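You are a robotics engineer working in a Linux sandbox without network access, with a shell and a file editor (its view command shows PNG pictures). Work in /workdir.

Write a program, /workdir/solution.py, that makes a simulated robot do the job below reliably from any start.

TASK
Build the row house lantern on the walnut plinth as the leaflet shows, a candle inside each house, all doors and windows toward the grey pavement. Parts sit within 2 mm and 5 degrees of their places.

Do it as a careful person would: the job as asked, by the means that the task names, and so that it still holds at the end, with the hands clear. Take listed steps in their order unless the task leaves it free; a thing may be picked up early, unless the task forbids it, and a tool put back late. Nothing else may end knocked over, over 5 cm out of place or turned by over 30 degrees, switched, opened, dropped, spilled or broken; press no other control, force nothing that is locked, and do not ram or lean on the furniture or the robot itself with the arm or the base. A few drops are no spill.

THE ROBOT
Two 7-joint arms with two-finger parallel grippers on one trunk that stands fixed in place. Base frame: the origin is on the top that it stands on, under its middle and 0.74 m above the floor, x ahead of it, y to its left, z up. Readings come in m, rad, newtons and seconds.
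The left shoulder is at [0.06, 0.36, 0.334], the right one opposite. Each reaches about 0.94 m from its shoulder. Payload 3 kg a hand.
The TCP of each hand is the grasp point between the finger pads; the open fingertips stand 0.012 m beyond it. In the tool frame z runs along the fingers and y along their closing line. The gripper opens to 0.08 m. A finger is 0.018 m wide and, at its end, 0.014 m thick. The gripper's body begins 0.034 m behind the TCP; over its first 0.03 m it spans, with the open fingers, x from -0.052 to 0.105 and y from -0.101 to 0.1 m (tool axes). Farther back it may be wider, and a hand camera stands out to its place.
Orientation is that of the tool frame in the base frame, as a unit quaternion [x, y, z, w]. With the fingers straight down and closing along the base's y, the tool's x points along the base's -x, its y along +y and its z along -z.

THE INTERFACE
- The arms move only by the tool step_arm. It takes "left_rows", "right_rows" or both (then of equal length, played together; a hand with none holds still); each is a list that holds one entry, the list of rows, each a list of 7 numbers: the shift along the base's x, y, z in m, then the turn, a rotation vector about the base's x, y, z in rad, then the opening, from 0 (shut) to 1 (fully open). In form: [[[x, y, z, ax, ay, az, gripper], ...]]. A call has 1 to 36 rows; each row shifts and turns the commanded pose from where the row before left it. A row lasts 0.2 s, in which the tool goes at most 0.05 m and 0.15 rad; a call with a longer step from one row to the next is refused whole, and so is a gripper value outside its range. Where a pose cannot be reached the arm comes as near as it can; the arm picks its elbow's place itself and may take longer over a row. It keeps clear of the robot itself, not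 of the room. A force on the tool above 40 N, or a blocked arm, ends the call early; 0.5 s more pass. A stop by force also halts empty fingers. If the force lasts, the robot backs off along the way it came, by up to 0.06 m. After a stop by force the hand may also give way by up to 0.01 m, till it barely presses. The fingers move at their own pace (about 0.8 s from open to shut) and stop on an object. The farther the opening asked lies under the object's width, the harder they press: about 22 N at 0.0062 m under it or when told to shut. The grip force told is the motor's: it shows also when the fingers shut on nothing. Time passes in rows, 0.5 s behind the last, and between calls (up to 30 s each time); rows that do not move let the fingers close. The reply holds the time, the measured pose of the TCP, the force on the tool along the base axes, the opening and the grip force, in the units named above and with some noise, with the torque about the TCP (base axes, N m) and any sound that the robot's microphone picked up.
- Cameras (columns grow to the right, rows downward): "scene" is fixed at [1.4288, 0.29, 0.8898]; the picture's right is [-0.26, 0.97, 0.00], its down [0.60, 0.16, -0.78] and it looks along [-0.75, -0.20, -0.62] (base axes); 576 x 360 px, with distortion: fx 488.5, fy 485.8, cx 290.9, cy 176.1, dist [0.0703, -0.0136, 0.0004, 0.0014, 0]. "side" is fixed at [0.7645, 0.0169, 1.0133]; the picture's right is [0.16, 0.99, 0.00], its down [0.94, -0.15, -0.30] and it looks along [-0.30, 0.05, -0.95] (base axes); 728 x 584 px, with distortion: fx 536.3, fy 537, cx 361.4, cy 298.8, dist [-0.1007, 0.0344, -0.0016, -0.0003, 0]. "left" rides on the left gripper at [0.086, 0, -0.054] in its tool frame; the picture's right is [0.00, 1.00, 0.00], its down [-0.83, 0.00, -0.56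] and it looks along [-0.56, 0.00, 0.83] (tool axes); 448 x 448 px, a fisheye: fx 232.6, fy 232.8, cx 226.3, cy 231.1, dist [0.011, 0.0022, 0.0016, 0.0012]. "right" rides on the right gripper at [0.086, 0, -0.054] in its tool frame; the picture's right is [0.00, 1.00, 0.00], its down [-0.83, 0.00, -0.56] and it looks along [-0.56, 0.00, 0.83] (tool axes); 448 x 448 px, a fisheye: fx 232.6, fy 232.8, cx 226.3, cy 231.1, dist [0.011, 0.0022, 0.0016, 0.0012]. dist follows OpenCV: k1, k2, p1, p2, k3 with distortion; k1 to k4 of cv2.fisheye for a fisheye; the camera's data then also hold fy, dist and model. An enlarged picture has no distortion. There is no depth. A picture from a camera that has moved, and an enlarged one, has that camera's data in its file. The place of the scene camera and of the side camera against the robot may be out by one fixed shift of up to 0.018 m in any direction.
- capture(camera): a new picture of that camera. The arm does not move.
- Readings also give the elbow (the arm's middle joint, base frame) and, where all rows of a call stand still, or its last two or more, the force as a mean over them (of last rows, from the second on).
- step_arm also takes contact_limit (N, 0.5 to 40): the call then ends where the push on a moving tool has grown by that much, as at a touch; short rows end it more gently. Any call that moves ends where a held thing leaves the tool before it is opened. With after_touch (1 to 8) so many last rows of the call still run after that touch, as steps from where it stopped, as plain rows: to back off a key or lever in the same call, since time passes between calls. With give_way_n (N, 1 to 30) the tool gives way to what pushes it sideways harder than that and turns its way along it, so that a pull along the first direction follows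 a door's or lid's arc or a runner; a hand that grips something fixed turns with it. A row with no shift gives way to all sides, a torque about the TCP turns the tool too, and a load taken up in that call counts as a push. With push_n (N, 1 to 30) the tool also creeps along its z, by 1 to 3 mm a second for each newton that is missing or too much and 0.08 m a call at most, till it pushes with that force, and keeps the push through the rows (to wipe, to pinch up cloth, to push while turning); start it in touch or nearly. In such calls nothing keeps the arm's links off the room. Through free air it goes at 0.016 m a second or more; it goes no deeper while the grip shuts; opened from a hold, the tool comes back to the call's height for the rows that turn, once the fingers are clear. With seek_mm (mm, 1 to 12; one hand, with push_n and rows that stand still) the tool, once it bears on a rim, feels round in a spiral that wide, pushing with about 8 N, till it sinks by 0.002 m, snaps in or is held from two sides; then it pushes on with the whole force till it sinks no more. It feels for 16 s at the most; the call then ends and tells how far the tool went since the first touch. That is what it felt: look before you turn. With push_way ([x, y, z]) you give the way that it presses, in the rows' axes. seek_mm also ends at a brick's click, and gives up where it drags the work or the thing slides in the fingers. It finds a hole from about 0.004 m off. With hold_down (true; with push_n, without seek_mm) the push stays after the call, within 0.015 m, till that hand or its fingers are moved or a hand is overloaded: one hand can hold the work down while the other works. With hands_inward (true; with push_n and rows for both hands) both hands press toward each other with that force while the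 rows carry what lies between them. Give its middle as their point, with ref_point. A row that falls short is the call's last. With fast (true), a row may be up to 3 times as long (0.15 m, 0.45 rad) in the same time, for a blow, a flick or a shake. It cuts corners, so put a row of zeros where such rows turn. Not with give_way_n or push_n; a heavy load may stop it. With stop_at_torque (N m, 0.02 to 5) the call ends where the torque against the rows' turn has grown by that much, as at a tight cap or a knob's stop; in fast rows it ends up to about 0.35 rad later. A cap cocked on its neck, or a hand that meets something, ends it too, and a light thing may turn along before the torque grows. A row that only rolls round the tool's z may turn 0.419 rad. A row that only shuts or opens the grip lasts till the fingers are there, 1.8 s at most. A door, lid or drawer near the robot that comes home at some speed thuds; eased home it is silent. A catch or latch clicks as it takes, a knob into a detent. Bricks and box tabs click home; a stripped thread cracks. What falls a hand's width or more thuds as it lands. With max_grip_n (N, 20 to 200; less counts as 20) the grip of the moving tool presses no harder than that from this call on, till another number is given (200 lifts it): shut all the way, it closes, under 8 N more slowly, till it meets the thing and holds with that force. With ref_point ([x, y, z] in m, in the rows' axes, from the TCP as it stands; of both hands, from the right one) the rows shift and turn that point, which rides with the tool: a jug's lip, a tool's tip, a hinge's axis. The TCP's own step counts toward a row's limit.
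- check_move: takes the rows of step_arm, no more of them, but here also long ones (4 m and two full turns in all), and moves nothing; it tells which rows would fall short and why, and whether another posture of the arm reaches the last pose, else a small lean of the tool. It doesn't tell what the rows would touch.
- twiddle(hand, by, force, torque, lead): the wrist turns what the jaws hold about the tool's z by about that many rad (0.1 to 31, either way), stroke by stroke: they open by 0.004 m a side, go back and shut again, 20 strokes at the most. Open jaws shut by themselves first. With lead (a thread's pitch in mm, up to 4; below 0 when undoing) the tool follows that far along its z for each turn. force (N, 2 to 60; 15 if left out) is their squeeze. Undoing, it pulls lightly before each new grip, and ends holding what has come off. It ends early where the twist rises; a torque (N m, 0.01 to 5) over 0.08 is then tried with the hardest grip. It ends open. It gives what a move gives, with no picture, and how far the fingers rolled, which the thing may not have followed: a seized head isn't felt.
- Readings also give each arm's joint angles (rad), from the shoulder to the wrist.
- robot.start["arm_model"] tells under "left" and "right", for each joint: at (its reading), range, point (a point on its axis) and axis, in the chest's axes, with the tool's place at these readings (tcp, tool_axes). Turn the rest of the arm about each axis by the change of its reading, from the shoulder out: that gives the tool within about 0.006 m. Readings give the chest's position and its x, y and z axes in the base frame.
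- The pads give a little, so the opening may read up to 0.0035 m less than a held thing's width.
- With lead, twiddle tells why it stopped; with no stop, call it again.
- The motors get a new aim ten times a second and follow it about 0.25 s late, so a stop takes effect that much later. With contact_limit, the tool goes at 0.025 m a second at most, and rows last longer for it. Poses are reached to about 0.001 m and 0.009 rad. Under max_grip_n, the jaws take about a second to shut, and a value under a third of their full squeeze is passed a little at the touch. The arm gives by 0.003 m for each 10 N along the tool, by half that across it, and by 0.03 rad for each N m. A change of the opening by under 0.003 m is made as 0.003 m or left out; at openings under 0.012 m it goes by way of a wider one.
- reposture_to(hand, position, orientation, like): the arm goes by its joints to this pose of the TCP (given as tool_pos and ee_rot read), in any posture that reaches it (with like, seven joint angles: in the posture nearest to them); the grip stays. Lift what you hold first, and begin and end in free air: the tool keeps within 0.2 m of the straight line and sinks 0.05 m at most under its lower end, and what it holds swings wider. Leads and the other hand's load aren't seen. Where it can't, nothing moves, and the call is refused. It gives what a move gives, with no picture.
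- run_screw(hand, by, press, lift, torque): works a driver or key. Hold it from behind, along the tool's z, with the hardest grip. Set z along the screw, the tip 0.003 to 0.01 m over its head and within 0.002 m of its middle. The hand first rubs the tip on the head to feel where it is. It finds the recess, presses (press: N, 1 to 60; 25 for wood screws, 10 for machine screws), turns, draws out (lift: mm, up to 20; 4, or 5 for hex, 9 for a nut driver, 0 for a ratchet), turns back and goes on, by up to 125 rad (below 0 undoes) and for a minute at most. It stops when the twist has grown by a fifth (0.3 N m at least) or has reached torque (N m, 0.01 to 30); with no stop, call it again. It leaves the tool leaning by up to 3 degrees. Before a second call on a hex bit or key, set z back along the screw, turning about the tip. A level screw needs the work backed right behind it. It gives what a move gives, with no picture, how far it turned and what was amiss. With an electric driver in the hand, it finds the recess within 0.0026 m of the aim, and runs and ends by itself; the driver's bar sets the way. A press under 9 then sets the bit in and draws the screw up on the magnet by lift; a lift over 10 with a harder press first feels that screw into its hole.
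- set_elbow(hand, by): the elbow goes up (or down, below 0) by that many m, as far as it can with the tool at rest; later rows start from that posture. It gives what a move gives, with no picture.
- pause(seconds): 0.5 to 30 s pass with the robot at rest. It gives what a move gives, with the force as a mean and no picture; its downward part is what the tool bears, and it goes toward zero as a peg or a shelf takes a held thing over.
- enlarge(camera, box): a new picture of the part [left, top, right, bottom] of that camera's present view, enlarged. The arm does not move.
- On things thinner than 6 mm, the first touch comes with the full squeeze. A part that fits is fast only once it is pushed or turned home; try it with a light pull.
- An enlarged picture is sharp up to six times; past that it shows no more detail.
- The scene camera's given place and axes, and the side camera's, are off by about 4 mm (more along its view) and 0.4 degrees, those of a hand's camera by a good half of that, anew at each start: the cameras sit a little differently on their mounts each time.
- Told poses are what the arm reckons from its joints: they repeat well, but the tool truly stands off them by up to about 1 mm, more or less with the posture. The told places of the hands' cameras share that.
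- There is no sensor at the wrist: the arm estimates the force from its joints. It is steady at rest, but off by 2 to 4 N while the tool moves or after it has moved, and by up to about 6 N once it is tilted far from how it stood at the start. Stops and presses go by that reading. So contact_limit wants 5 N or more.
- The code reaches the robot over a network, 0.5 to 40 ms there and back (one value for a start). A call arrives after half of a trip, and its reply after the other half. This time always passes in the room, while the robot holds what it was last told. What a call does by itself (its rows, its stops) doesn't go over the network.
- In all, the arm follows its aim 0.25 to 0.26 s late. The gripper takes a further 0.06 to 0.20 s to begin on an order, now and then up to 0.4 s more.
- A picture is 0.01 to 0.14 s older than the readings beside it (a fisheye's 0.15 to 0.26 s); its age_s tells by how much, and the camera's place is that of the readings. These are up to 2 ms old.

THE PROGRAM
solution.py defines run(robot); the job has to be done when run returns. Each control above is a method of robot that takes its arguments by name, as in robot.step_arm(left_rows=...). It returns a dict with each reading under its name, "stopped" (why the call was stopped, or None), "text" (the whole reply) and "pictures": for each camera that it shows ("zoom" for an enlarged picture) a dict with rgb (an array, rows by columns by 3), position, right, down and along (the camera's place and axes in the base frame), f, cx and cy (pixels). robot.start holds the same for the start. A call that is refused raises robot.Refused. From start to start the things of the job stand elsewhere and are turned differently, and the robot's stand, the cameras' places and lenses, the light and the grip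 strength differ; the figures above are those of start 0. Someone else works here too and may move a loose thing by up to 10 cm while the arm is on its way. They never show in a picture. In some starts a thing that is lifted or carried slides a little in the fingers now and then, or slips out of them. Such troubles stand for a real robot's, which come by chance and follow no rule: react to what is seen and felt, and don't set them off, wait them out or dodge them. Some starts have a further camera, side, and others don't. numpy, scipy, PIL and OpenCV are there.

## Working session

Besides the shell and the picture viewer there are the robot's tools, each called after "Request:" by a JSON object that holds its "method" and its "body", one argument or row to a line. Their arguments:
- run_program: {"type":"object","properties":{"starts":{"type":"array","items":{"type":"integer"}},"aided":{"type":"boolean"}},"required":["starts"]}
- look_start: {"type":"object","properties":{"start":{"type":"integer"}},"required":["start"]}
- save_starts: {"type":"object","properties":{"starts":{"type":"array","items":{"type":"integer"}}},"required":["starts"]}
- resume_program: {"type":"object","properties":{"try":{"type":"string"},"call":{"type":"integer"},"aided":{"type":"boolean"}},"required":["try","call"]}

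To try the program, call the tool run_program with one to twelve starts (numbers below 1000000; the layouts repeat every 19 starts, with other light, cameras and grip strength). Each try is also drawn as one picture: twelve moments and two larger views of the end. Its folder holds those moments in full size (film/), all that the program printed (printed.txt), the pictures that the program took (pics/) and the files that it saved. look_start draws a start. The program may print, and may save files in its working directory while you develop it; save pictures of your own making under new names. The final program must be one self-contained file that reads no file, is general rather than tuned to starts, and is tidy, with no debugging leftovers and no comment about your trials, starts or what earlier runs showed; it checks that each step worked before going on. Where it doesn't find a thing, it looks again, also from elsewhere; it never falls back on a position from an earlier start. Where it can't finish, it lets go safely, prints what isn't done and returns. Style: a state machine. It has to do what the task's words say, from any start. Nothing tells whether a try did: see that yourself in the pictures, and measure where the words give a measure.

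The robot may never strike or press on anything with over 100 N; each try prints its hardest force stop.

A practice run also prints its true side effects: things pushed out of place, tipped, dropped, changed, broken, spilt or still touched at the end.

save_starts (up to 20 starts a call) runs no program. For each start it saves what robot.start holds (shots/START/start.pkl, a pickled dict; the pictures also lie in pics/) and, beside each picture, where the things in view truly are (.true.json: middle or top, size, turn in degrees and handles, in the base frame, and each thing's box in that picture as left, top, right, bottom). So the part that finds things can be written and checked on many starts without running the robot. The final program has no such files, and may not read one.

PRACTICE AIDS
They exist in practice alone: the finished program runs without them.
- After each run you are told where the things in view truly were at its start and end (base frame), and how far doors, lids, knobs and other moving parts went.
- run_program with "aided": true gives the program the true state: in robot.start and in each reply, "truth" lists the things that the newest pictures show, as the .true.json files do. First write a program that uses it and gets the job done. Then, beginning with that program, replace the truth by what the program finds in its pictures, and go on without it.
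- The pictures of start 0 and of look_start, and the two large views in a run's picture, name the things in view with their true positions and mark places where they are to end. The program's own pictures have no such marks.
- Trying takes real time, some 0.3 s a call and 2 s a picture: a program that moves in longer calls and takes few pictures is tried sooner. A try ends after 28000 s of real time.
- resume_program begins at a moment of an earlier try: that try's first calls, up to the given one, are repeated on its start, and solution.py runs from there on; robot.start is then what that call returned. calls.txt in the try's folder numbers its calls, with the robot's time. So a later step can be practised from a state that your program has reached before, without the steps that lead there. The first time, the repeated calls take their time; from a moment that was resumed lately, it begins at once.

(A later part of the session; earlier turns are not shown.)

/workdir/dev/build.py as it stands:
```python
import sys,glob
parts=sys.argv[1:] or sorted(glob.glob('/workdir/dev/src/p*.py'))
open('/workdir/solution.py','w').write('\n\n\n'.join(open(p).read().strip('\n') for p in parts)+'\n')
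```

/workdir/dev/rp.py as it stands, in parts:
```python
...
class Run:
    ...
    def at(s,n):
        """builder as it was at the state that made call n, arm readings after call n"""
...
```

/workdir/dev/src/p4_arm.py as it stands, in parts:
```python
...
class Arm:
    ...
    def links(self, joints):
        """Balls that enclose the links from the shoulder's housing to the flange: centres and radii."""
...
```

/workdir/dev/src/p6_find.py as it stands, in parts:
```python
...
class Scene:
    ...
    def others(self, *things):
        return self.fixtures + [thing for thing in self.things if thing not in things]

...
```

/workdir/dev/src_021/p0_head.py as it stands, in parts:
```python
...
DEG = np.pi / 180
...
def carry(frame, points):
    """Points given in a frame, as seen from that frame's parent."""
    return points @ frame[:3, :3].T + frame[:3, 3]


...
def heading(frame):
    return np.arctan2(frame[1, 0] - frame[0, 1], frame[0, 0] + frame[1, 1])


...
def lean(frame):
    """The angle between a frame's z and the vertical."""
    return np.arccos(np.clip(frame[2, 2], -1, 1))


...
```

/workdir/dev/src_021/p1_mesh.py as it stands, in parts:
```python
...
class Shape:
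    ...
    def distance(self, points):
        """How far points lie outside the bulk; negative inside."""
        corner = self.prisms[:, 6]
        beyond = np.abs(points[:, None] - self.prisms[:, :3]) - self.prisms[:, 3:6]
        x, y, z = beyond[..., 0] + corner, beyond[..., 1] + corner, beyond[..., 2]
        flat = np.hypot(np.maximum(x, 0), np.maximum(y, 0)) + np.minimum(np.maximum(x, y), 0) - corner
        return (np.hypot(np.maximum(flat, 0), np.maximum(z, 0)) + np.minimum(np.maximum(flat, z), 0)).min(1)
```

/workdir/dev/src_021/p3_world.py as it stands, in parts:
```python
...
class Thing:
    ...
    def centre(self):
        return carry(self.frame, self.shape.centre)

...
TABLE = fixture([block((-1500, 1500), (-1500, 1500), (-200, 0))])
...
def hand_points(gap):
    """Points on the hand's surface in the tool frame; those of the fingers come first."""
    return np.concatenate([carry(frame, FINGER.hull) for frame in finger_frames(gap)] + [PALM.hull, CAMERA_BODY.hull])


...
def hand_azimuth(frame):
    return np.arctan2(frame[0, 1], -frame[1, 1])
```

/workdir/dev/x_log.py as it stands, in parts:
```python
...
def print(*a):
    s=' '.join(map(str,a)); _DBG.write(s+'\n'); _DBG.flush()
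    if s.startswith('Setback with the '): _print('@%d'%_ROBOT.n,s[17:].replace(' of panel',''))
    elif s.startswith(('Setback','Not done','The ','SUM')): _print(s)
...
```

```bash
cd /workdir/dev; cat src/p4_arm.py; cat x_fault.py x_log.py
```

```text
# ---------------------------------------------------------------- the arms

ROW_SHIFT, ROW_TURN, ROWS_PER_CALL = 45 * MM, 0.14, 36
JOINT_MARGIN, ELBOW_BEND, WRIST_OFFSET, WRIST_HEIGHT = 0.1, 0.62, 0.088, 0.21
TOUCH, EASY_BEARING = 7, 60 * DEG
CRUISE_ROOM, LINK_ROOM, LEAST_ROOM = 15 * MM, 8 * MM, 0.8 * MM
LOOSE, UNSEEN, SAFE_HEIGHT = 0.07, 0.29, 0.42
CLIMBS = np.array([0, 0.03, 0.06, 0.1, 0.16, 0.24, 0.32])
FOREARM = ((0, -0.01, 0.06), (0, 0.075, 0.058), (0.07, 0.085, 0.045), (0.14, 0.065, 0.048),
           (0.21, 0.02, 0.07), (0.3, 0, 0.075))


class Halted(Exception):
    """A move did not get where it was sent."""


@dataclass
class Way:
    """The tool's poses up to a place above the end, those of the descent, and the arm's last posture."""
    lead: list
    descent: list
    posture: np.ndarray

    @property
    def poses(self):
        return self.lead + self.descent


def eased(steps):
    """Shares of a way that begin and end slowly, none of them longer than one of so many steps."""
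    count = int(np.ceil(steps)) + 2
    speeds = np.minimum(1, (np.minimum(np.arange(count), np.arange(count)[::-1]) + 0.7) / 2)
    return np.cumsum(speeds) / speeds.sum()


def glide(start, end, swing=None, about=None, shift=ROW_SHIFT):
    """The tool's poses, row by row, from start to end.

    swing is its turn about the vertical; with about, it keeps to an arc round that point.
    """
    if swing is None:
        swing = wrapped(hand_azimuth(end) - hand_azimuth(start))
    rest = Rotation.from_matrix((turn(swing * Z) @ start[:3, :3]).T @ end[:3, :3]).as_rotvec()
    first, last = start[:3, 3], end[:3, 3]
    span = length(last - first)
    if about is not None:
        near, far = (complex(*(point - about)[:2]) for point in (first, last))
        spiral = np.log(far / near)
        span = np.hypot(abs(spiral) * max(abs(near), abs(far)), last[2] - first[2])
    poses, steps = [], max(span / shift, (abs(swing) + length(rest)) / ROW_TURN)
    for share in eased(steps) if steps > 1e-3 else []:
        position = first + share * (last - first)
        if about is not None:
            point = near * np.exp(share * spiral)
            position[:2] = about[0] + point.real, about[1] + point.imag
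        poses.append(pose(position, turn(share * swing * Z) @ start[:3, :3] @ turn(share * rest)))
    return poses


def bulk_points(gap, load):
    """Some points on the hand and on what it holds, in the tool frame."""
    hand = hand_points(gap)[::3]
    return hand if load is None else np.concatenate([hand, carry(load.frame, load.shape.hull[::4])])


def sweeps_clear(things, poses, points, room):
    """Whether points on the tool keep some room from things in each of the poses."""
    return not poses or clearance(things, np.concatenate([carry(frame, points) for frame in poses]), reach=room) >= room


class Arm:
    """One arm: its readings, a model of its joints and links, and its moves."""

    def __init__(self, robot, name):
        self.robot, self.name = robot, name
        model = robot.start['arm_model'][name]
        chest = pose(robot.start['chest position'], np.array(robot.start['chest axes']).T)
        self.zero, self.limits = np.array(model['at']), np.array(model['range'])
        self.limits[3, 0] = ELBOW_BEND - JOINT_MARGIN
        self.pivots = carry(chest, np.array(model['point']))
        self.axes = unit(np.array(model['axis'])) @ chest[:3, :3].T
        self.home = chest @ pose(model['tcp'], np.array(model['tool_axes']).T)
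        self.twists = np.zeros((7, 4, 4))
        self.twists[:, :3, :3] = np.cross(np.eye(3), self.axes[:, None])
        self.twists[:, :3, 3] = np.cross(self.pivots, self.axes)
        self.base = self.pivots[0] * (1, 1, 0)
        self.pedestal = fixture([PEDESTAL], *self.base[:2])
        self.span = length(self.chain(np.eye(7)[3] * ELBOW_BEND)[1][5] - self.pivots[1])
        self.read(robot.start)
        self.order = min(self.gap, WIDE_OPEN)
        self.load = None

    def read(self, reply):
        rotation = Rotation.from_quat(reply[self.name + '_ee_rot']).as_matrix()
        self.tool = pose(reply[self.name + '_tool_pos'], rotation)
        self.joints = np.array(reply[self.name + '_joint angles'])
        self.gap = reply[self.name + '_finger_gap']
        self.force = np.array(reply[self.name + '_contact_force'])
        return reply['stopped'] if 'stopped' in reply else None

    # -- the model

    def chain(self, joints):
        """The tool's pose and the joints' pivots and axes in a posture."""
        angles = (joints - self.zero)[:, None, None]
        frames = np.eye(4) + np.sin(angles) * self.twists + (1 - np.cos(angles)) * self.twists @ self.twists
        for i in range(1, 7):
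            frames[i] = frames[i - 1] @ frames[i]
        pivots = (frames[:, :3, :3] @ self.pivots[..., None])[..., 0] + frames[:, :3, 3]
        return frames[6] @ self.home, pivots, (frames[:, :3, :3] @ self.axes[..., None])[..., 0]

    def follow(self, joints, poses):
        """The postures that the arm takes along poses, or None where it would near a limit.

        The margin to the limits grows along the way, as the forecast gets less sure.
        """
        first, postures = joints, []
        for target in poses:
            margin = min(JOINT_MARGIN, 0.015 + 0.003 * len(postures))
            low = np.minimum(self.limits[:, 0] + margin, first - 0.02)
            high = np.maximum(self.limits[:, 1] - margin, first + 0.02)
            before = joints
            for share in (0.5, 1, 1):
                tool, pivots, axes = self.chain(joints)
                error = np.append(target[:3, 3] - tool[:3, 3], cv2.Rodrigues(target[:3, :3] @ tool[:3, :3].T)[0])
                effect = np.hstack([np.cross(axes, tool[:3, 3] - pivots), axes])
                joints = joints + effect @ np.linalg.solve(effect.T @ effect + 1e-7 * np.eye(6), share * error)
            if (joints < low).any() or (joints > high).any() or np.abs(joints - before).max() > 0.45:
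                return None
            postures.append(joints)
        return postures

    def links(self, joints):
        """Balls that enclose the links from the shoulder's housing to the flange: centres and radii."""
        tool, pivots, axes = self.chain(joints)
        shoulder, elbow, wrist, back, side = *pivots[[1, 3, 5]], -tool[:3, 2], np.sign(self.base[1])
        inward, upward = -side * axes[5], np.sign(axes[4] @ (elbow - wrist)) * axes[4]
        balls = [(shoulder + 0.095 * side * axes[1] - 0.035 * Z, 0.04), (shoulder + 0.45 * (pivots[2] - shoulder), 0.055),
                 (elbow, 0.11), (pivots[6], 0.058), (pivots[6] + 0.05 * back, 0.05),
                 (tool[:3, 3] + 0.13 * back, 0.06), (tool[:3, 3] + 0.17 * back, 0.05)]
        balls += [(wrist + along * upward + aside * inward, radius) for along, aside, radius in FOREARM]
        return tuple(np.array(column) for column in zip(*balls))

    def links_clear(self, postures, things, room):
        if not postures:
            return True
        centres, radii = (np.concatenate(column) for column in zip(*map(self.links, postures)))
        return clearance([thing for thing in things if thing is not self.pedestal], centres, radii) >= room

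    def route(self, joints, start, end, things, gap, load=None, ceiling=LOOSE, leeway=0.0):
        """A free way up, across above a ceiling and down, or None.  With leeway it may pass closer to things."""
        hand, laden = bulk_points(gap, None), bulk_points(gap, load)
        hand_room, link_room = LEAST_ROOM - leeway, LINK_ROOM - 2 * leeway
        swing = wrapped(hand_azimuth(end) - hand_azimuth(start))
        base = ceiling + CRUISE_ROOM - min(carry(frame, laden)[:, 2].min() - frame[2, 3] for frame in (start, end))
        heights = np.unique(np.maximum(base + CLIMBS, min(start[2, 3], end[2, 3])))
        for swing in (swing, swing - 2 * np.pi * np.sign(swing)):
            for height in heights:
                first, last = (shifted(frame, max(0, height - frame[2, 3]) * Z) for frame in (start, end))
                up, across, down = glide(start, first), glide(first, last, swing, self.base), glide(last, end)
                if not sweeps_clear(things, across, laden, CRUISE_ROOM):
                    continue
                postures = self.follow(joints, up + across + down)
                if postures is None or not self.links_clear(postures[-1:], things, link_room):
                    break
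                if not sweeps_clear(things, down, hand, hand_room):
                    return None
                if self.links_clear(postures[:len(up)], things, 0) and self.links_clear(postures[len(up):], things, link_room):
                    return Way(up + across, down, postures[-1] if postures else joints)
        return None

    def reaches(self, tool):
        """Whether the wrist can come near enough to a pose of the tool."""
        x, y, z = carry(inverse(tool), self.pivots[1])
        return np.hypot(np.hypot(x, y) - WRIST_OFFSET, z + WRIST_HEIGHT) < self.span

    def bearing(self, point):
        return np.arctan2(*(point[:2] - self.base[:2])[::-1])

    def postures(self, point):
        """The azimuths and elbow swings from which a point may be worked at, the plainest first."""
        azimuth = np.clip(self.bearing(point), -EASY_BEARING, EASY_BEARING)
        return [(azimuth, swing * DEG * np.sign(self.base[1])) for swing in (0, 50, 90, -50)]

    def easy_posture(self, azimuth, swing=0.0):
        """A high posture that points toward an azimuth and has the elbow swung to one side."""
        hand, joints = np.sign(self.axes[0, 2]), np.array([0, 0.27, 0, 1.55, 0, np.pi - 1.82, 0])
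        upright = self.chain(joints)[0]
        for _ in range(round(abs(swing) / 0.1)):
            joints = self.follow(joints + 0.1 * np.sign(swing) * hand * np.array([1, 0, -1, 0, 0, 0, 0]), [upright])[0]
        return joints + azimuth * hand * np.eye(7)[0]

    # -- the moves

    def rows(self, poses):
        return [[*(after[:3, 3] - before[:3, 3]), *turn_between(before[:3, :3], after[:3, :3]), self.order / WIDE_OPEN]
                for before, after in zip([self.tool] + poses, poses)]

    def play(self, rows, **guards):
        """Plays rows; returns why they were stopped, or None."""
        for chunk in np.array_split(rows, -(-len(rows) // ROWS_PER_CALL)) if rows else ():
            stopped = self.read(self.robot.step_arm(**{self.name + '_rows': [chunk.tolist()]}, **guards))
            if stopped:
                return stopped
        return None

    def drive(self, poses):
        """Moves along poses, all the way."""
        stopped = self.play(self.rows(poses))
        if stopped or poses and length(self.tool[:3, 3] - poses[-1][:3, 3]) > 8 * MM:
            raise Halted(stopped or 'the arm fell short')

    def feel_down(self, end, last_bit):
        """Feels its way down to a pose, slowly over the last bit; returns how far above it the tool stops."""
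        for height, shift in ((last_bit, 10 * MM), (0, 2 * MM)):
            if self.play(self.rows(glide(self.tool, shifted(end, height * Z), shift=shift)), contact_limit=TOUCH):
                break
        return self.tool[2, 3] - end[2, 3]

    def trim(self, end):
        """Nudges the tool sideways until it stands exactly over a pose."""
        for near_enough in np.linspace(0.25, 0.5, 14) * MM:
            error = (end - self.tool)[:3, 3] * (1, 1, 0)
            if length(error) < near_enough or self.play(self.rows([shifted(self.tool, 0.6 * error)])):
                break

    def can_drive(self, poses):
        rows = self.rows(poses[::-1 - len(poses) // ROWS_PER_CALL][::-1])
        return not rows or 'would fall short' not in self.robot.check_move(**{self.name + '_rows': [rows]})['text']

    def grip(self, gap):
        self.order = min(gap, WIDE_OPEN)
        self.play([[0] * 6 + [self.order / WIDE_OPEN]])

    def settle(self):
        self.read(self.robot.pause(seconds=0.5))

    def lift(self, rise):
        self.play(self.rows(glide(self.tool, shifted(self.tool, rise * Z))))

    def stand(self, azimuth, swing=0.0):
        """Rises clear of everything, swings away from the mast and goes into an easy posture."""
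        outward, bearing = np.sign(self.base[1]), self.bearing(self.tool[:3, 3])
        first = outward * max(outward * bearing, -EASY_BEARING)
        if self.tool[2, 3] < SAFE_HEIGHT - 0.05 or first != bearing:
            self.lift(max(0, UNSEEN - self.tool[2, 3]))
            high = self.base + np.clip(length((self.tool[:3, 3] - self.base)[:2]), 0.45, 0.6) * level(first) + SAFE_HEIGHT * Z
            ways = [glide(self.tool, pose(high, turn(twist * Z) @ self.tool[:3, :3])) for twist in (0, 0.5, -0.5)]
            self.play(self.rows(next((way for way in ways if self.follow(self.joints, way)), ways[0])))
        for step in np.linspace(first, azimuth, 2 + int(abs(azimuth - first) / (75 * DEG)))[1:]:
            joints = self.easy_posture(step, swing)
            tool = self.chain(joints)[0]
            stopped = self.read(self.robot.reposture_to(
                hand=self.name, position=tool[:3, 3].tolist(), like=joints.tolist(),
                orientation=Rotation.from_matrix(tool[:3, :3]).as_quat().tolist()))
            if stopped:
                raise Halted(stopped)
_FAULT={}
_transport=Builder.transport
def _faulty(b):
    if not _FAULT:
        rng=np.random.default_rng(int(abs(b.robot.start['left_tool_pos'][0]*b.robot.start['right_tool_pos'][1])*1e8))
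        _FAULT.update(rng=rng,drops=set(rng.choice(17,4,replace=False).tolist()))
    rng,i,arm=_FAULT['rng'],b.steps.index(b.step),b.arm
    if i in _FAULT['drops'] and b.errand.final:
        def drive(poses):
            _FAULT['drops'].discard(i); k=max(3,int(len(poses)*rng.uniform(.2,.7))); Arm.drive(arm,poses[:k]); tilt=0
            if rng.random()<.75:
                way=glide(arm.tool,shifted(arm.tool,.03*Z)); way+=glide(way[-1],way[-1]@pose(rotation=turn(55*DEG*Y)))
                if arm.follow(arm.joints,way) and sweeps_clear(b.scene.others(),way,bulk_points(arm.gap,arm.load),10*MM): Arm.drive(arm,way); tilt=55
            arm.grip(.08); arm.grip(0)
            raise Halted('INJECTED drop tilt %d at %s'%(tilt,arm.tool[:3,3].round(2)))
        arm.drive=drive
    try: return _transport(b)
    finally: arm.__dict__.pop('drive',None)
Builder.transport=_faulty
import pickle as _pk, time as _time, traceback as _tb
_DBG=open('debug.txt','w'); _print=print
def print(*a):
    s=' '.join(map(str,a)); _DBG.write(s+'\n'); _DBG.flush()
    if s.startswith('Setback with the '): _print('@%d'%_ROBOT.n,s[17:].replace(' of panel',''))
    elif s.startswith(('Setback','Not done','The ','SUM')): _print(s)
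def _say(*a): print('   ',*a)
class _Log:
    def __init__(s,robot): s.r=robot; s.start=robot.start; s.Refused=robot.Refused; s.log=[]; s.n=0; s.t=0; s.truth={}
    def __getattr__(s,name):
        f=getattr(s.r,name)
        def call(**kw):
            s.n+=1; t=_time.time()
            try: rep=f(**kw)
            except s.Refused as e: s.log.append((name,kw,str(e),0)); raise
            c=dict(rep); c['pictures']={k:{a:b for a,b in v.items() if a!='rgb'} for k,v in rep.get('pictures',{}).items()}
            s.t=rep.get('time',s.t); s.last=rep
            if rep.get('stopped'): _say('stopped@%d:'%s.n,str(rep['stopped'])[8:90])
            if name=='check_move' and 'would fall short' in rep['text']: _say('refused way@%d'%s.n)
            s.log.append((name,kw,c,_time.time()-t)); return rep
        return call
def _fs(fit): return 'e%.2f p%.2f s%.0f'%(fit.edges,fit.paint,fit.seen*1e3)
def _err(thing):
    tr=[t for t in (getattr(_ROBOT,'last',{}).get('truth') or [])]
    if not tr: return ''
    t=min(tr,key=lambda t:length(np.array(t['centre'])-thing.centre)); d=(thing.frame[:3,3]-np.array(t['centre']))[:2]*1e3
    if length(d)>30: return ''
    return 'err %.1f %.1f y%.1f'%(*d,0 if thing.kind.spun else wrapped(heading(thing.frame)-t['yaw']*DEG)/DEG)
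def _wrap(owner,name,after):
    f=getattr(owner,name) if not isinstance(owner,dict) else owner[name]
    def g(*a,**k):
        r=f(*a,**k); after(r,*a); return r
    if isinstance(owner,dict): owner[name]=g
    else: setattr(owner,name,g)
_wrap(Builder,'refit',lambda r,b,t,p,*a:_say('refit@%d'%_ROBOT.n,t.kind.name,_fs(r),'moved',((r.thing.frame-t.frame)[:3,3]*1e3).round(1),_err(r.thing)))
_wrap(globals(),'settle_held',lambda r,t,p:_say('held@%d'%_ROBOT.n,_fs(r),'moved',((r.thing.frame-t.frame)[:3,3]@p.tool[:3,:3]*1e3).round(1),'turn %.1f'%(mismatch(r.thing,t.frame)[2]/DEG),_err(r.thing)))
_wrap(Scene,'examine',lambda r,s,k,rests,spot,pics,c:_STATE=='inspect' and _say('examine@%d'%_ROBOT.n,r.thing.kind.name,len(rests),_fs(r),'lead %.0f lean %.0f'%(min(r.lead*1e3,999),lean(r.thing.frame)/DEG),_err(r.thing)))
_wrap(Builder,'follow_build',lambda r,b,*a:_say('build@%d'%_ROBOT.n,r,_err(b.plinth)))
_wrap(Arm,'feel_down',lambda r,a,*x:_say('feel %.1f'%(r*1e3),'force',a.force.round(1)))
#_wrap(globals(),'mismatch',lambda r,*a:_STATE=='verify' and _say('mismatch %.2f %.2f mm %.1f deg'%(r[0]*1e3,r[1]*1e3,r[2]/DEG),((inverse(a[1])@a[0].frame)[:2,3]*1e3).round(1)))
_wrap(Arm,'trim',lambda r,a,e:_say('trim',((a.tool-e)[:3,3]*1e3).round(1)))
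def _gauge(b,pictures,f=Builder.gauge):
    e0=b.camera.error; r=f(b,pictures); d=inverse(e0)@b.camera.error; P=r[b.plinth].frame
    if b.placed:
        _say('gauge@%d'%_ROBOT.n,len(pictures),'views cam',(d[:3,3]*1e3).round(1),(turn_between(np.eye(3),d[:3,:3])/DEG).round(2),'plinth e%.2f'%Fit.of(r[b.plinth],pictures,b.scene.others(b.plinth),MM).edges,_err(r[b.plinth]))
        _say(' '.join('%d(%.1f %.1f z%.1f y%.1f e%.0f)'%(i,*((inverse(P@s.place)@r[b.placed[s]].frame)[:3,3]*1e3),0 if s.kind.spun else heading(inverse(P)@r[b.placed[s]].frame)/DEG,100*Fit.of(r[b.placed[s]],pictures,b.scene.others(b.placed[s]),MM).edges) for i,s in enumerate(b.steps) if b.placed.get(s) in r and len(b.above(s))<2))
    return r
Builder.gauge=_gauge
def _bundle(cam,things,pics):
    n=6+4*len(things)+6*len(pics); F=np.zeros(n); F[:3]=(2*MM)**-2; F[3:6]=(.2*DEG)**-2
    for k,t in enumerate(things): F[6+4*k:10+4*k]=np.array([5*MM,5*MM,1*MM,(.01 if t.kind.spun else 5)*DEG])**-2
    o=6+4*len(things)
    for i in range(len(pics)): F[o+6*i:o+6*i+6]=[(.5*MM)**-2]*3+[(.04*DEG)**-2]*3
    moved=np.zeros(n)
    for reach in (2,1.5,1,.7,.5,.5):
        M=np.diag(F); g=-F*moved
        for i,p in enumerate(pics):
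            for k,t in enumerate(things):
                ol=Outline.of(t,p,lambda P:p.shows(P,[c for c in things if c is not t]))
                if len(ol.points)<8: continue
                off,w=ol.offsets(p,reach*MM); J=np.zeros((len(off),n)); J[:,6+4*k:10+4*k]=ol.leverage(t.centre)[:,[0,1,2,5]]
                J[:,:6]=J[:,o+6*i:o+6*i+6]=-ol.leverage(p.eye)@np.kron(np.eye(2),p.frame[:3,:3]); M+=J.T*w@J; g+=J.T*w@off
        s=np.linalg.solve(M,g); moved+=s
        for k,t in enumerate(things): a=s[6+4*k:10+4*k]; t.frame=nudged(t.frame,np.r_[a[:3],0,0,a[3]],t.centre)
        cam.error=cam.error@pose(s[:3],turn(s[3:6]))
        for i,p in enumerate(pics): a=s[o+6*i:o+6*i+6]; p.told=p.told@cam.error@pose(a[:3],turn(a[3:]))@inverse(cam.error)
    return moved[:6]
def _measure(b):
    cam=b.camera; pics=[]; c=b.plinth.centre+.04*Z
    for az in (-90,-135,180,135,90,45,0,-45):
        if b.go_to([cam.viewpoint(c,heading(b.plinth.frame)+az*DEG,sl*DEG,d) for d in(.3,.36,.45) for sl in(50,40,28)]): pics.append(cam.picture_of(c,.145))
    steps=[s for s in b.steps if s in b.placed and s.kind is not CANDLE]; things=[b.plinth]+[b.placed[s] for s in steps]
    m=_bundle(cam,things,pics); print('MEASURE',len(pics),'views; camera',(m[:3]*1e3).round(1),(m[3:]/DEG).round(2))
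    for s in steps:
        e=inverse(b.plinth.frame@s.place)@b.placed[s].frame
        _WORST.append((round(length(e[:2,3])*1e3,1),round(e[2,3]*1e3,1),s.kind.name))
        print('OFF %-20s %d %5.1f %5.1f %5.1f yaw %4.1f'%(s.kind.name,s.panel,*(e[:3,3]*1e3),0 if s.kind.spun else heading(e)/DEG))
_finish=Builder.finish; _WORST=[]; _CPU=[0]
def _fin(b):
    try:
        if b.placed and not b.arm.load: _measure(b)
    except Exception: _tb.print_exc()
    return _finish(b)
Builder.finish=_fin
_STATE=None; _T0=_time.time(); _SNAP=[]
def _snapshot(b): return dict(n=_ROBOT.n,state=_STATE,things=[(t.kind.name,t.kind is PLINTH,t.frame.copy()) for t in b.scene.things],cams={a.name:(c.error.copy(),c.gains) for a,c in b.cameras.items()},
    load=b.arm and b.arm.load and (b.arm.load.kind.name,b.arm.load.frame.copy()),step=b.step and b.steps.index(b.step),placed={b.steps.index(s):b.scene.things.index(t) for s,t in b.placed.items() if t in b.scene.things})
def _state(name):
    f=getattr(Builder,name)
    def g(b):
        global _STATE
        _STATE=name; _SNAP.append(_snapshot(b)); t=_time.process_time()
        r=f(b); cpu=_time.process_time()-t; _CPU.append(cpu)
        extra=''
        if name=='choose': extra='== %s'%b.step
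        if name=='plan' and r is State.APPROACH: s=b.stance; extra='%s final=%s az%.0f tilt%.0f gap%.0f at %s'%(b.arm.name,b.errand.final,hand_azimuth(s.tool)/DEG,np.arcsin(s.tool[2,0])/DEG,s.gap*1e3,inverse(s.grip.frame)[:3,3].round(3))
        if name=='grasp': extra='gap %.1f'%(b.arm.gap*1e3)
        if name in('survey','take_stock'): extra='%d things'%len(b.scene.things)
        if name=='calibrate': extra='%s %s'%((b.camera.error[:3,3]*1e3).round(1),(turn_between(np.eye(3),b.camera.error[:3,:3])/DEG).round(2))
        if extra or cpu>5: print('%s>%s n%d t%.0f real%.0f cpu%.0f %s'%(name,r.name,_ROBOT.n,_ROBOT.t,_time.time()-_T0,cpu,extra))
        return r
    setattr(Builder,name,g)
for _s in State:
    if _s is not State.DONE: _state(_s.name.lower())
_run=run
def run(robot):
    global _ROBOT
    _ROBOT=p=_Log(robot)
    try: _run(p)
    finally:
        import resource; print('SUM calls %d t %.0f real %.0f maxcpu %.0f rss %.0f worst %s'%(p.n,p.t,_time.time()-_T0,max(_CPU),resource.getrusage(0).ru_maxrss/1024,' '.join(map(str,max(_WORST,default=())))))
        _pk.dump(dict(start=robot.start,log=p.log,snaps=_SNAP),open('calls.pkl','wb'))
```

```bash
cd /workdir/dev; python3 build.py src/p*.py x_log.py; ls; ls ../runs | tail -12; cat rp.py vw.py moves.py fin.py ed.py | head -150
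```

```text
all_big.sh
all_st.sh
base.py
build.py
col.sh
e1.py
e2.py
e3.py
e4.py
e5.py
e6.py
e7.py
e8.py
ed.py
fin.py
kin0.py
meas.py
mont.py
mont2.py
moves.py
off.py
par1.pkl
par2.pkl
rp.py
scene_10.pkl
scene_13.pkl
scene_15.pkl
scene_24.pkl
scene_3.pkl
scene_8.pkl
sf1.py
sf2.py
sf3.py
sf4.py
shapefit.py
src
src_019
src_021
stats.py
t_arm.py
t_balls.py
t_bias.py
t_big.py
t_big2.py
t_big3.py
t_blk.py
t_cal.py
t_cal2.py
t_col.py
t_find.py
t_find2.py
t_find3.py
t_fp.py
t_fp2.py
t_mast.py
t_mast2.py
t_nr.py
t_off.py
t_off2.py
t_peg.py
t_pl.py
t_plan.py
t_q.py
t_rel.py
t_rel2.py
t_sh.py
t_st.py
t_sv.py
t_time.py
t_track.py
t_track2.py
t_ver.py
t_why.py
t_why2.py
t_why3.py
t_why4.py
tr1.py
util.py
vw.py
x_fault.py
x_log.py
x_mast.py
x_survey.py
x_trim.py
023_start27
023_start29
023_start31
023_start32
023_start34
024_start38
024_start40
024_start43
024_start45
024_start47
024_start49
024_start53
"""replay helper: rebuild the program's state at a call of a run"""
from off import *
for f in sorted(glob.glob('/workdir/dev/src/p8*.py')): exec(compile(open(f).read(),f,'exec'))
K={k.name:k for k in list(KINDS.values())+[TRAY,LEAFLET,PLINTH]}
def ortho_frame(f):
    U,_,V=np.linalg.svd(f[:3,:3]); return pose(f[:3,3],U@V)
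class Run:
    def __init__(s,name):
        s.dir='/workdir/runs/'+name; s.d=pickle.load(open(s.dir+'/calls.pkl','rb')); s.log=s.d['log']; s.snaps=s.d['snaps']
        files=sorted(glob.glob(s.dir+'/pics/*_zoom.png'),key=lambda f:int(f.split('/')[-1].split('_')[0]))
        s.files=dict(zip([i+1 for i,l in enumerate(s.log) if l[0]=='enlarge' and isinstance(l[2],dict)],files))
    def at(s,n):
        """builder as it was at the state that made call n, arm readings after call n"""
        class R: start=s.d['start']; Refused=RuntimeError; check_move=staticmethod(lambda **k:{'text':''})
        b=Builder(R); sn=[x for x in s.snaps if x['n']<n][-1]; b.snap=sn
        b.scene.things=[Thing(K[k].shape,ortho_frame(f),K[k]) for k,_,f in sn['things']]
        b.plinth=(b.scene.all(PLINTH) or [None])[0]
        b.placed={b.steps[i]:b.scene.things[j] for i,j in sn['placed'].items()}
        b.step=None if sn['step'] is None else b.steps[sn['step']]
        rep=[c for _,_,c,_ in s.log[:n] if isinstance(c,dict) and 'left_tool_pos' in c][-1]
        for a in b.arms:
            a.read(rep); c=b.cameras[a]; c.error,c.gains=sn['cams'][a.name]
        b.arm=b.arms[0]
        if sn['load']: k=K[sn['load'][0]]; b.arm.load=Thing(k.shape,sn['load'][1],k)
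        b.truth=([c['truth'] for _,_,c,_ in s.log[:n] if isinstance(c,dict) and c.get('truth')] or [None])[-1]
        return b
    def pic(s,n,b=None):
        b=b or s.at(n); name,kw,c,_=s.log[n-1]; d=dict(c['pictures']['zoom']); d['rgb']=cv2.imread(s.files[n])[:,:,::-1].copy()
        a=b.arms[kw['camera']=='right']; return b,Picture(b.cameras[a],d)
"""vw.py [-r] RUN:CALL ... : zoom pictures, raw (-r) or with the model that the program had"""
from rp import *
ims=[]; runs={}; raw='-r' in sys.argv
for a in [a for a in sys.argv[1:] if a!='-r']:
    name,n=a.split(':'); r=runs.get(name) or Run(name); runs[name]=r; n=min(r.files,key=lambda k:abs(k-int(n)))
    b,p=r.pic(n); im=np.ascontiguousarray(draw(p,[] if raw else b.scene.things)); im=cv2.resize(im,(340,340),interpolation=cv2.INTER_AREA); cv2.putText(im,'%s:%d'%(name[-2:],n),(4,16),0,.6,(255,255,255),2); ims.append(im)
save('/tmp/a.png',grid(ims,4))
"""moves.py RUN [from to]: when things moved while not held"""
import pickle,sys,numpy as np
d=pickle.load(open('/workdir/runs/%s/calls.pkl'%sys.argv[1],'rb')); log=d['log']
a,b=(int(sys.argv[2]),int(sys.argv[3])) if len(sys.argv)>3 else (0,len(log))
last=None; out=[]
for i,(n,kw,c,dt) in enumerate(log):
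    if isinstance(c,dict) and c.get('truth'):
        cur=[(t['name'],np.array(t['centre']),t['yaw']) for t in c['truth']]
        if last and a<=i+1<=b:
            for name,p,yaw in cur:
                old=[q for m,q,_ in last if m==name]
                if old:
                    q=min(old,key=lambda q:np.linalg.norm(q-p))
                    if np.linalg.norm(q-p)>0.0025 and (len(sys.argv)>3 or c.get('left_grasp_force',0)<5): out.append('%d %s %s %s>%s y%.0f'%(i+1,n,name,q,p,yaw))
        last=cur
print('\n'.join(out[:25]))
from rp import *
def table(truth):
    P=from_truth([t for t in truth if t['name']=='walnut plinth'][0]).frame; P[2,3]=0; out=[]
    for st in leaflet_steps():
        c=[t for t in truth if KINDS.get(t['name']) is st.kind]
        if not c: continue
        goal=(P@st.place)[:3,3]; t=min(c,key=lambda t:length(np.array(t['centre'])-goal-st.kind.shape.centre[2]*Z))
        d=(np.array(t['centre'])-goal)@P[:3,:3]*1e3
        out.append('%s(%.1f %.1f z%.1f y%.0f)'%(''.join(w[0] for w in st.kind.name.split()),d[0],d[1],d[2],0 if st.kind.spun else wrapped(t['yaw']*DEG-heading(P))/DEG))
    return ' '.join(out)
if __name__=='__main__':
    for a in sys.argv[1:]:
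        name,n=a.split(':'); print(name,table(Run(name).at(int(n)).truth))
def sub(p,pairs):
    s=open(p).read()
    for a,b in pairs:
        if isinstance(a,tuple): i=s.index(a[0]); a=s[i:s.index(a[1],i)]
        assert a in s,a
        s=s.replace(a,b)
    open(p,'w').write(s)
```

```bash
cd /workdir/runs; d=$(ls -d 024*45*); echo $d; grep -n "tree" $d/debug.txt | head -3; awk '/== the tree/{f=1} f' $d/debug.txt | cut -c1-170 | head -90
```

```text
024_start45
379:choose>INSPECT n1587 t1982 real2618 cpu0 == the tree of panel 8
380:    examine@1591 tree 1 e0.80 p0.93 s210 lead 999 lean 0 
382:    refit@1597 tree e0.72 p0.82 s194 moved [ 0.5 -0.4 -0.5] 
choose>INSPECT n1587 t1982 real2618 cpu0 == the tree of panel 8
    examine@1591 tree 1 e0.80 p0.93 s210 lead 999 lean 0 
plan>APPROACH n1593 t1994 real2631 cpu2 left final=True az-24 tilt-30 gap38 at [0.021 0.    0.04 ]
    refit@1597 tree e0.72 p0.82 s194 moved [ 0.5 -0.4 -0.5] 
    feel 0.3 force [-3.   1.6  0.5]
grasp>TRANSPORT n1602 t2006 real2641 cpu0 gap 24.6
    stopped@1605: in row 4 (left hand): the held thing left the tool; the commanded pose is now the 
Setback with the tree of panel 8: stopped in row 4 (left hand): the held thing left the tool; the commanded pose is now the measured one
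survey>TAKE_STOCK n1641 t2034 real2680 cpu1 20 things
take_stock>MEASURE n1641 t2034 real2684 cpu4 21 things
    gauge@1657 4 views cam [ 0.3  1.3 -0.4] [ 0.25 -0.01 -0.03] plinth e0.84 err 0.1 0.4 y0.4
    6(-0.6 -0.2 z0.8 y0.0 e67) 10(-0.5 0.2 z0.8 y-0.7 e80) 11(-0.2 0.7 z0.8 y0.4 e76) 12(0.9 0.2 z0.7 y-1.0 e70) 13(-0.1 0.5 z1.0 y0.0 e65) 14(0.9 -0.5 z0.2 y0.0 e24)
choose>VERIFY n1657 t2063 real2719 cpu0 == the chimney pot of panel 7
    build@1662 True err 0.1 0.0 y0.3
choose>INSPECT n1662 t2070 real2726 cpu0 == the tree of panel 8
    examine@1666 tree 1 e0.31 p0.65 s190 lead 999 lean 0 
    examine@1666 tree 2 e0.78 p0.90 s243 lead 999 lean 87 
plan>APPROACH n1668 t2077 real2766 cpu17 left final=False az-123 tilt3 gap33 at [-0.042  0.     0.007]
    refit@1672 tree e0.80 p0.80 s262 moved [-0.6 -0.7 -0.2] 
    feel 0.2 force [-1.2 -0.1 -1.6]
grasp>TRANSPORT n1677 t2110 real2780 cpu0 gap 24.6
    held@1683 e0.78 p0.59 s176 moved [ 0.1 -0.8 -0.4] turn 0.0 
    stopped@1687: in row 9 (left hand): the force on the tool changed by as much as was asked; the c
    feel 14.8 force [-2.5  0.8  2. ]
Setback with the tree of panel 8: a part is set aside
choose>INSPECT n1688 t2133 real2810 cpu0 == the tree of panel 8
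    examine@1692 tree 1 e0.77 p0.90 s205 lead 999 lean 0 
plan>APPROACH n1694 t2140 real2821 cpu3 left final=True az-0 tilt-30 gap38 at [0.021 0.    0.04 ]
    refit@1698 tree e0.81 p0.86 s262 moved [ 0.7  0.2 -0.1] 
    feel 0.3 force [-2.1  2.3 -1.1]
grasp>TRANSPORT n1703 t2152 real2830 cpu0 gap 24.6
    held@1708 e0.58 p0.42 s239 moved [-0.  -0.4 -0. ] turn 0.1 
    build@1709 True err 0.0 0.6 y0.3
    refit@1709 plinth e0.86 p0.29 s563 moved [-0.   0.   0.1] err 0.0 0.6 y0.3
    feel 0.7 force [-3.4  1.1 -0.3]
    trim [ 0.  -0.2  1. ]
    build@1720 True err -0.1 0.8 y0.3
choose>INSPECT n1720 t2174 real2867 cpu0 == the tree of panel 8
    examine@1724 tree 1 e0.37 p0.72 s184 lead 999 lean 0 
    examine@1724 tree 2 e0.77 p0.80 s261 lead 999 lean 88 
plan>APPROACH n1729 t2192 real2890 cpu5 left final=True az-91 tilt-28 gap33 at [-0.031  0.     0.021]
    refit@1733 tree e0.80 p0.65 s214 moved [-0.5 -0.5 -1.2] 
    feel 0.2 force [-3.1 -1.6  1. ]
grasp>TRANSPORT n1738 t2210 real2905 cpu0 gap 24.8
    stopped@1744: in row 31 (left hand): the arm was blocked (hand on something outside); the comman
Setback with the tree of panel 8: stopped in row 31 (left hand): the arm was blocked (hand on something outside); the commanded pose is now the measured one
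    held@1751 e0.91 p0.91 s94 moved [-3.3 -0.7  3.3] turn 0.1 
    stopped@1755: in row 9 (left hand): the force on the tool changed by as much as was asked; the c
    feel 13.8 force [-0.8 -1.2  4.6]
Setback with the tree of panel 8: a part is set aside
choose>INSPECT n1756 t2243 real2961 cpu0 == the tree of panel 8
    examine@1760 tree 1 e0.83 p0.73 s208 lead 999 lean 0 
plan>APPROACH n1762 t2252 real2979 cpu5 left final=True az-0 tilt30 gap38 at [-0.021  0.     0.04 ]
    refit@1766 tree e0.92 p0.98 s101 moved [ 2.1  0.9 -0.3] 
    feel 0.0 force [-0.2 -1.   2.4]
grasp>TRANSPORT n1771 t2270 real2992 cpu0 gap 24.6
    held@1776 e0.72 p0.86 s165 moved [-3.3 -0.4  3.4] turn 0.4 
    build@1777 True err 2.0 -0.1 y0.3
    refit@1777 plinth e0.97 p0.83 s675 moved [ 0.2 -0.2  0.3] err 2.2 -0.2 y0.3
Setback with the tree of panel 8: there is no way down
    held@1785 e0.72 p0.84 s89 moved [-14.5  -0.5  -4.3] turn 18.2 
    build@1786 True err 2.0 0.4 y0.4
    refit@1786 plinth e0.96 p0.65 s670 moved [ 0.1 -0.1  0.1] err 2.2 0.3 y0.4
    stopped@1789: in row 8 (left hand): the force on the tool changed by as much as was asked; the c
    feel 75.4 force [-2.8 -1.2  3.5]
Setback with the tree of panel 8: it does not go down
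    held@1794 e0.63 p0.84 s101 moved [-11.6   0.2  14.3] turn 0.0 
    build@1795 True err 1.7 0.2 y0.3
    refit@1795 plinth e0.96 p0.70 s682 moved [-0.4  0.1 -0. ] err 1.2 0.3 y0.3
    feel 0.4 force [-1.  -2.1  2.6]
    trim [0.1 0.2 0.4]
    build@1806 True err 2.1 -0.0 y0.4
    refit@1806 tree e0.60 p0.72 s133 moved [ 2.6 -3.9  1.1] 
Setback with the tree of panel 8: it is 4.6 mm and 0.0 degrees off
plan>APPROACH n1808 t2320 real3092 cpu3 left final=True az-36 tilt30 gap38 at [-0.021  0.     0.04 ]
    refit@1812 tree e0.88 p0.41 s72 moved [4.  0.1 0.1] 
    feel 0.1 force [-2.2 -0.9  2. ]
grasp>TRANSPORT n1817 t2337 real3103 cpu0 gap 24.6
    held@1822 e0.78 p0.85 s163 moved [-0.2 -0.6 -2.2] turn 1.1 
    build@1823 True err 2.4 -0.2 y0.3
    refit@1823 plinth e0.97 p0.89 s687 moved [-0.1  0.   0. ] err 2.4 -0.2 y0.3
    feel 1.4 force [-1.6  0.1  6.4]
    trim [-0.   0.2  1.7]
    build@1833 True err 2.2 -0.1 y0.4
    refit@1833 tree e0.36 p0.60 s142 moved [ 1.3 -2.1  2.8] 
Setback with the tree of panel 8: it is not in its place
survey>TAKE_STOCK n1866 t2381 real3163 cpu1 20 things
take_stock>SURVEY n1866 t2381 real3167 cpu4 20 things
survey>TAKE_STOCK n1898 t2403 real3191 cpu1 20 things
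take_stock>SURVEY n1898 t2403 real3195 cpu4 20 things
```

```bash
cd /workdir/dev; cat > /tmp/t1.py <<'E'
import sys; sys.path.insert(0,'/workdir/dev')
from rp import *
r=Run('024_start45')
for n in range(1738,1757):
    name,kw,c,_=r.log[n-1]
    if 'left_tool_pos' in c:
        R=Rotation.from_quat(c['left_ee_rot']).as_matrix()
        print(n,name,len(kw.get('left_rows',[[]])[0]),np.round(c['left_tool_pos'],3),'az%.0f tilt%.0f'%(hand_azimuth(R)/DEG,(np.pi-lean(R))/DEG),np.round(c['left_joint angles'],2),np.round(c['left_contact_force'],0),str(c.get('stopped'))[:30])
    else: print(n,name,str(c.get('text'))[:100] if isinstance(c,dict) else c)
b=r.at(1744)
print(r.log[1743][2]['text'][:600])
for t in b.scene.things:
    if not t.kind.pads: print(t.kind.name,t.centre.round(3),heading(t.frame)/DEG)
arm=b.arm
H=carry(arm.tool,hand_points(arm.gap))
for t in b.scene.others()+[TABLE]:
    d=t.distance(H,0.1).min(); c,rad=arm.links(arm.joints); d2=(t.distance(c,0.3)-rad)
    if d<0.05 or d2.min()<0.03: print(t.kind and t.kind.name,round(d,3),d2.min().round(3),d2.argmin())
print([ (t['name'],t['centre']) for t in b.truth if 'plinth' in t['name']],[ (t['name'],t['centre']) for t in r.at(1790).truth if 'plinth' in t['name']])
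E
python3 /tmp/t1.py; python3 vw.py 024_start45:1724 024_start45:1733 024_start45:1751 024_start45:1760 024_start45:1766 024_start45:1776 024_start45:1777 024_start45:1805
```

```text
1738 step_arm 1 [ 0.184 -0.166  0.021] az-91 tilt27 [ 0.42  1.31  1.17  1.74 -1.15  1.58 -2.72] [-3. -2.  1.] None
1739 step_arm 8 [ 0.185 -0.166  0.106] az-91 tilt27 [ 0.37  1.2   1.29  1.77 -1.05  1.68 -2.72] [-4.  1. -2.] None
1740 step_arm 10 [ 0.331 -0.108  0.42 ] az-91 tilt27 [ 0.12  0.87  1.62  1.44 -0.86  2.18 -3.11] [-3.  0. -0.] None
1741 reposture_to 0 [ 0.509 -0.102  0.395] az134 tilt0 [ 0.74  0.27  0.07  1.54 -0.02  1.33  0.01] [-3. -1. -1.] None
1742 check_move every row is in reach
1743 check_move every row is in reach
1744 step_arm 33 [0.323 0.044 0.123] az-23 tilt60 [ 0.78  0.04  0.24  2.81 -2.38  0.82 -0.23] [-2.  0.  3.] stopped in row 31 (left hand):
1745 pause 0 [0.323 0.044 0.123] az-23 tilt60 [ 0.78  0.04  0.24  2.81 -2.38  0.82 -0.23] [-2.  0.  3.] None
1746 step_arm 3 [0.322 0.045 0.164] az-23 tilt60 [ 0.78 -0.12  0.23  2.83 -2.32  0.7  -0.32] [-2. -2.  5.] None
1747 check_move every row is in reach
1748 check_move every row is in reach
1749 step_arm 11 [0.486 0.221 0.102] az-0 tilt60 [ 0.46  0.18 -0.04  2.7  -2.64  0.81 -0.14] [-3. -2.  4.] None
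1750 pause 0 [0.486 0.221 0.103] az-0 tilt60 [ 0.46  0.18 -0.04  2.7  -2.64  0.81 -0.14] [-3. -2.  4.] None
1751 enlarge 1.62 times; it has an f, cx and cy of its own
1752 check_move every row is in reach
1753 step_arm 7 [0.564 0.22  0.126] az-0 tilt60 [ 0.4   0.24 -0.08  2.48 -2.7   0.64 -0.18] [-4. -3.  1.] None
1754 step_arm 9 [0.564 0.22  0.057] az0 tilt60 [ 0.43  0.44 -0.08  2.43 -2.72  0.79 -0.1 ] [-3. -2.  3.] None
1755 step_arm 15 [0.563 0.22  0.046] az0 tilt60 [ 0.43  0.48 -0.07  2.42 -2.72  0.81 -0.08] [-1. -1.  5.] stopped in row 9 (left hand): 
1756 step_arm 1 [0.563 0.22  0.046] az0 tilt60 [ 0.42  0.48 -0.07  2.42 -2.72  0.81 -0.08] [-0. -1.  4.] None
time: 2227.8
left_tool_pos: [0.3226, 0.0443, 0.1232]
left_ee_rot: [0.851, -0.171, 0.486, 0.102]
left_contact_force: [-1.9, 0.4, 2.8]
left_torque: [0.34, -0.03, 0.15]
left_finger_gap: 0.0246
left_grasp_force: 24.0
left_joint angles: [0.785, 0.042, 0.239, 2.812, -2.381, 0.819, -0.23]
left_elbow: [0.112, 0.28, 0.646]
right_tool_pos: [-0.1592, -0.965, 0.3952]
right_ee_rot: [0.819, 0.574, 0.0, -0.001]
right_contact_force: [-1.3, -1.3, -0.4]
right_torque: [0.02, -0.1, 0.2]
right_finger_gap: 0.08
right_grasp_force: 0.1
right_joint angles: [-1.773, 0.272, -0.168, 1.55, 0.044, 1.325, -0.024]
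right_elbo
plinth [ 0.448 -0.039  0.013] 150.29826811154123
leaflet [0.219 0.286 0.101] 46.14441023414473
tray [0.637 0.212 0.006] 45.08469185288874
tray [ 0.227 -0.197  0.006] 45.124292686015586
None 0.1 -0.139 1
leaflet 0.041 0.029 6
mansard roof 0.048 0.104 3
[('walnut plinth', [0.448, -0.04, 0.013])] [('walnut plinth', [0.448, -0.04, 0.013])]
```

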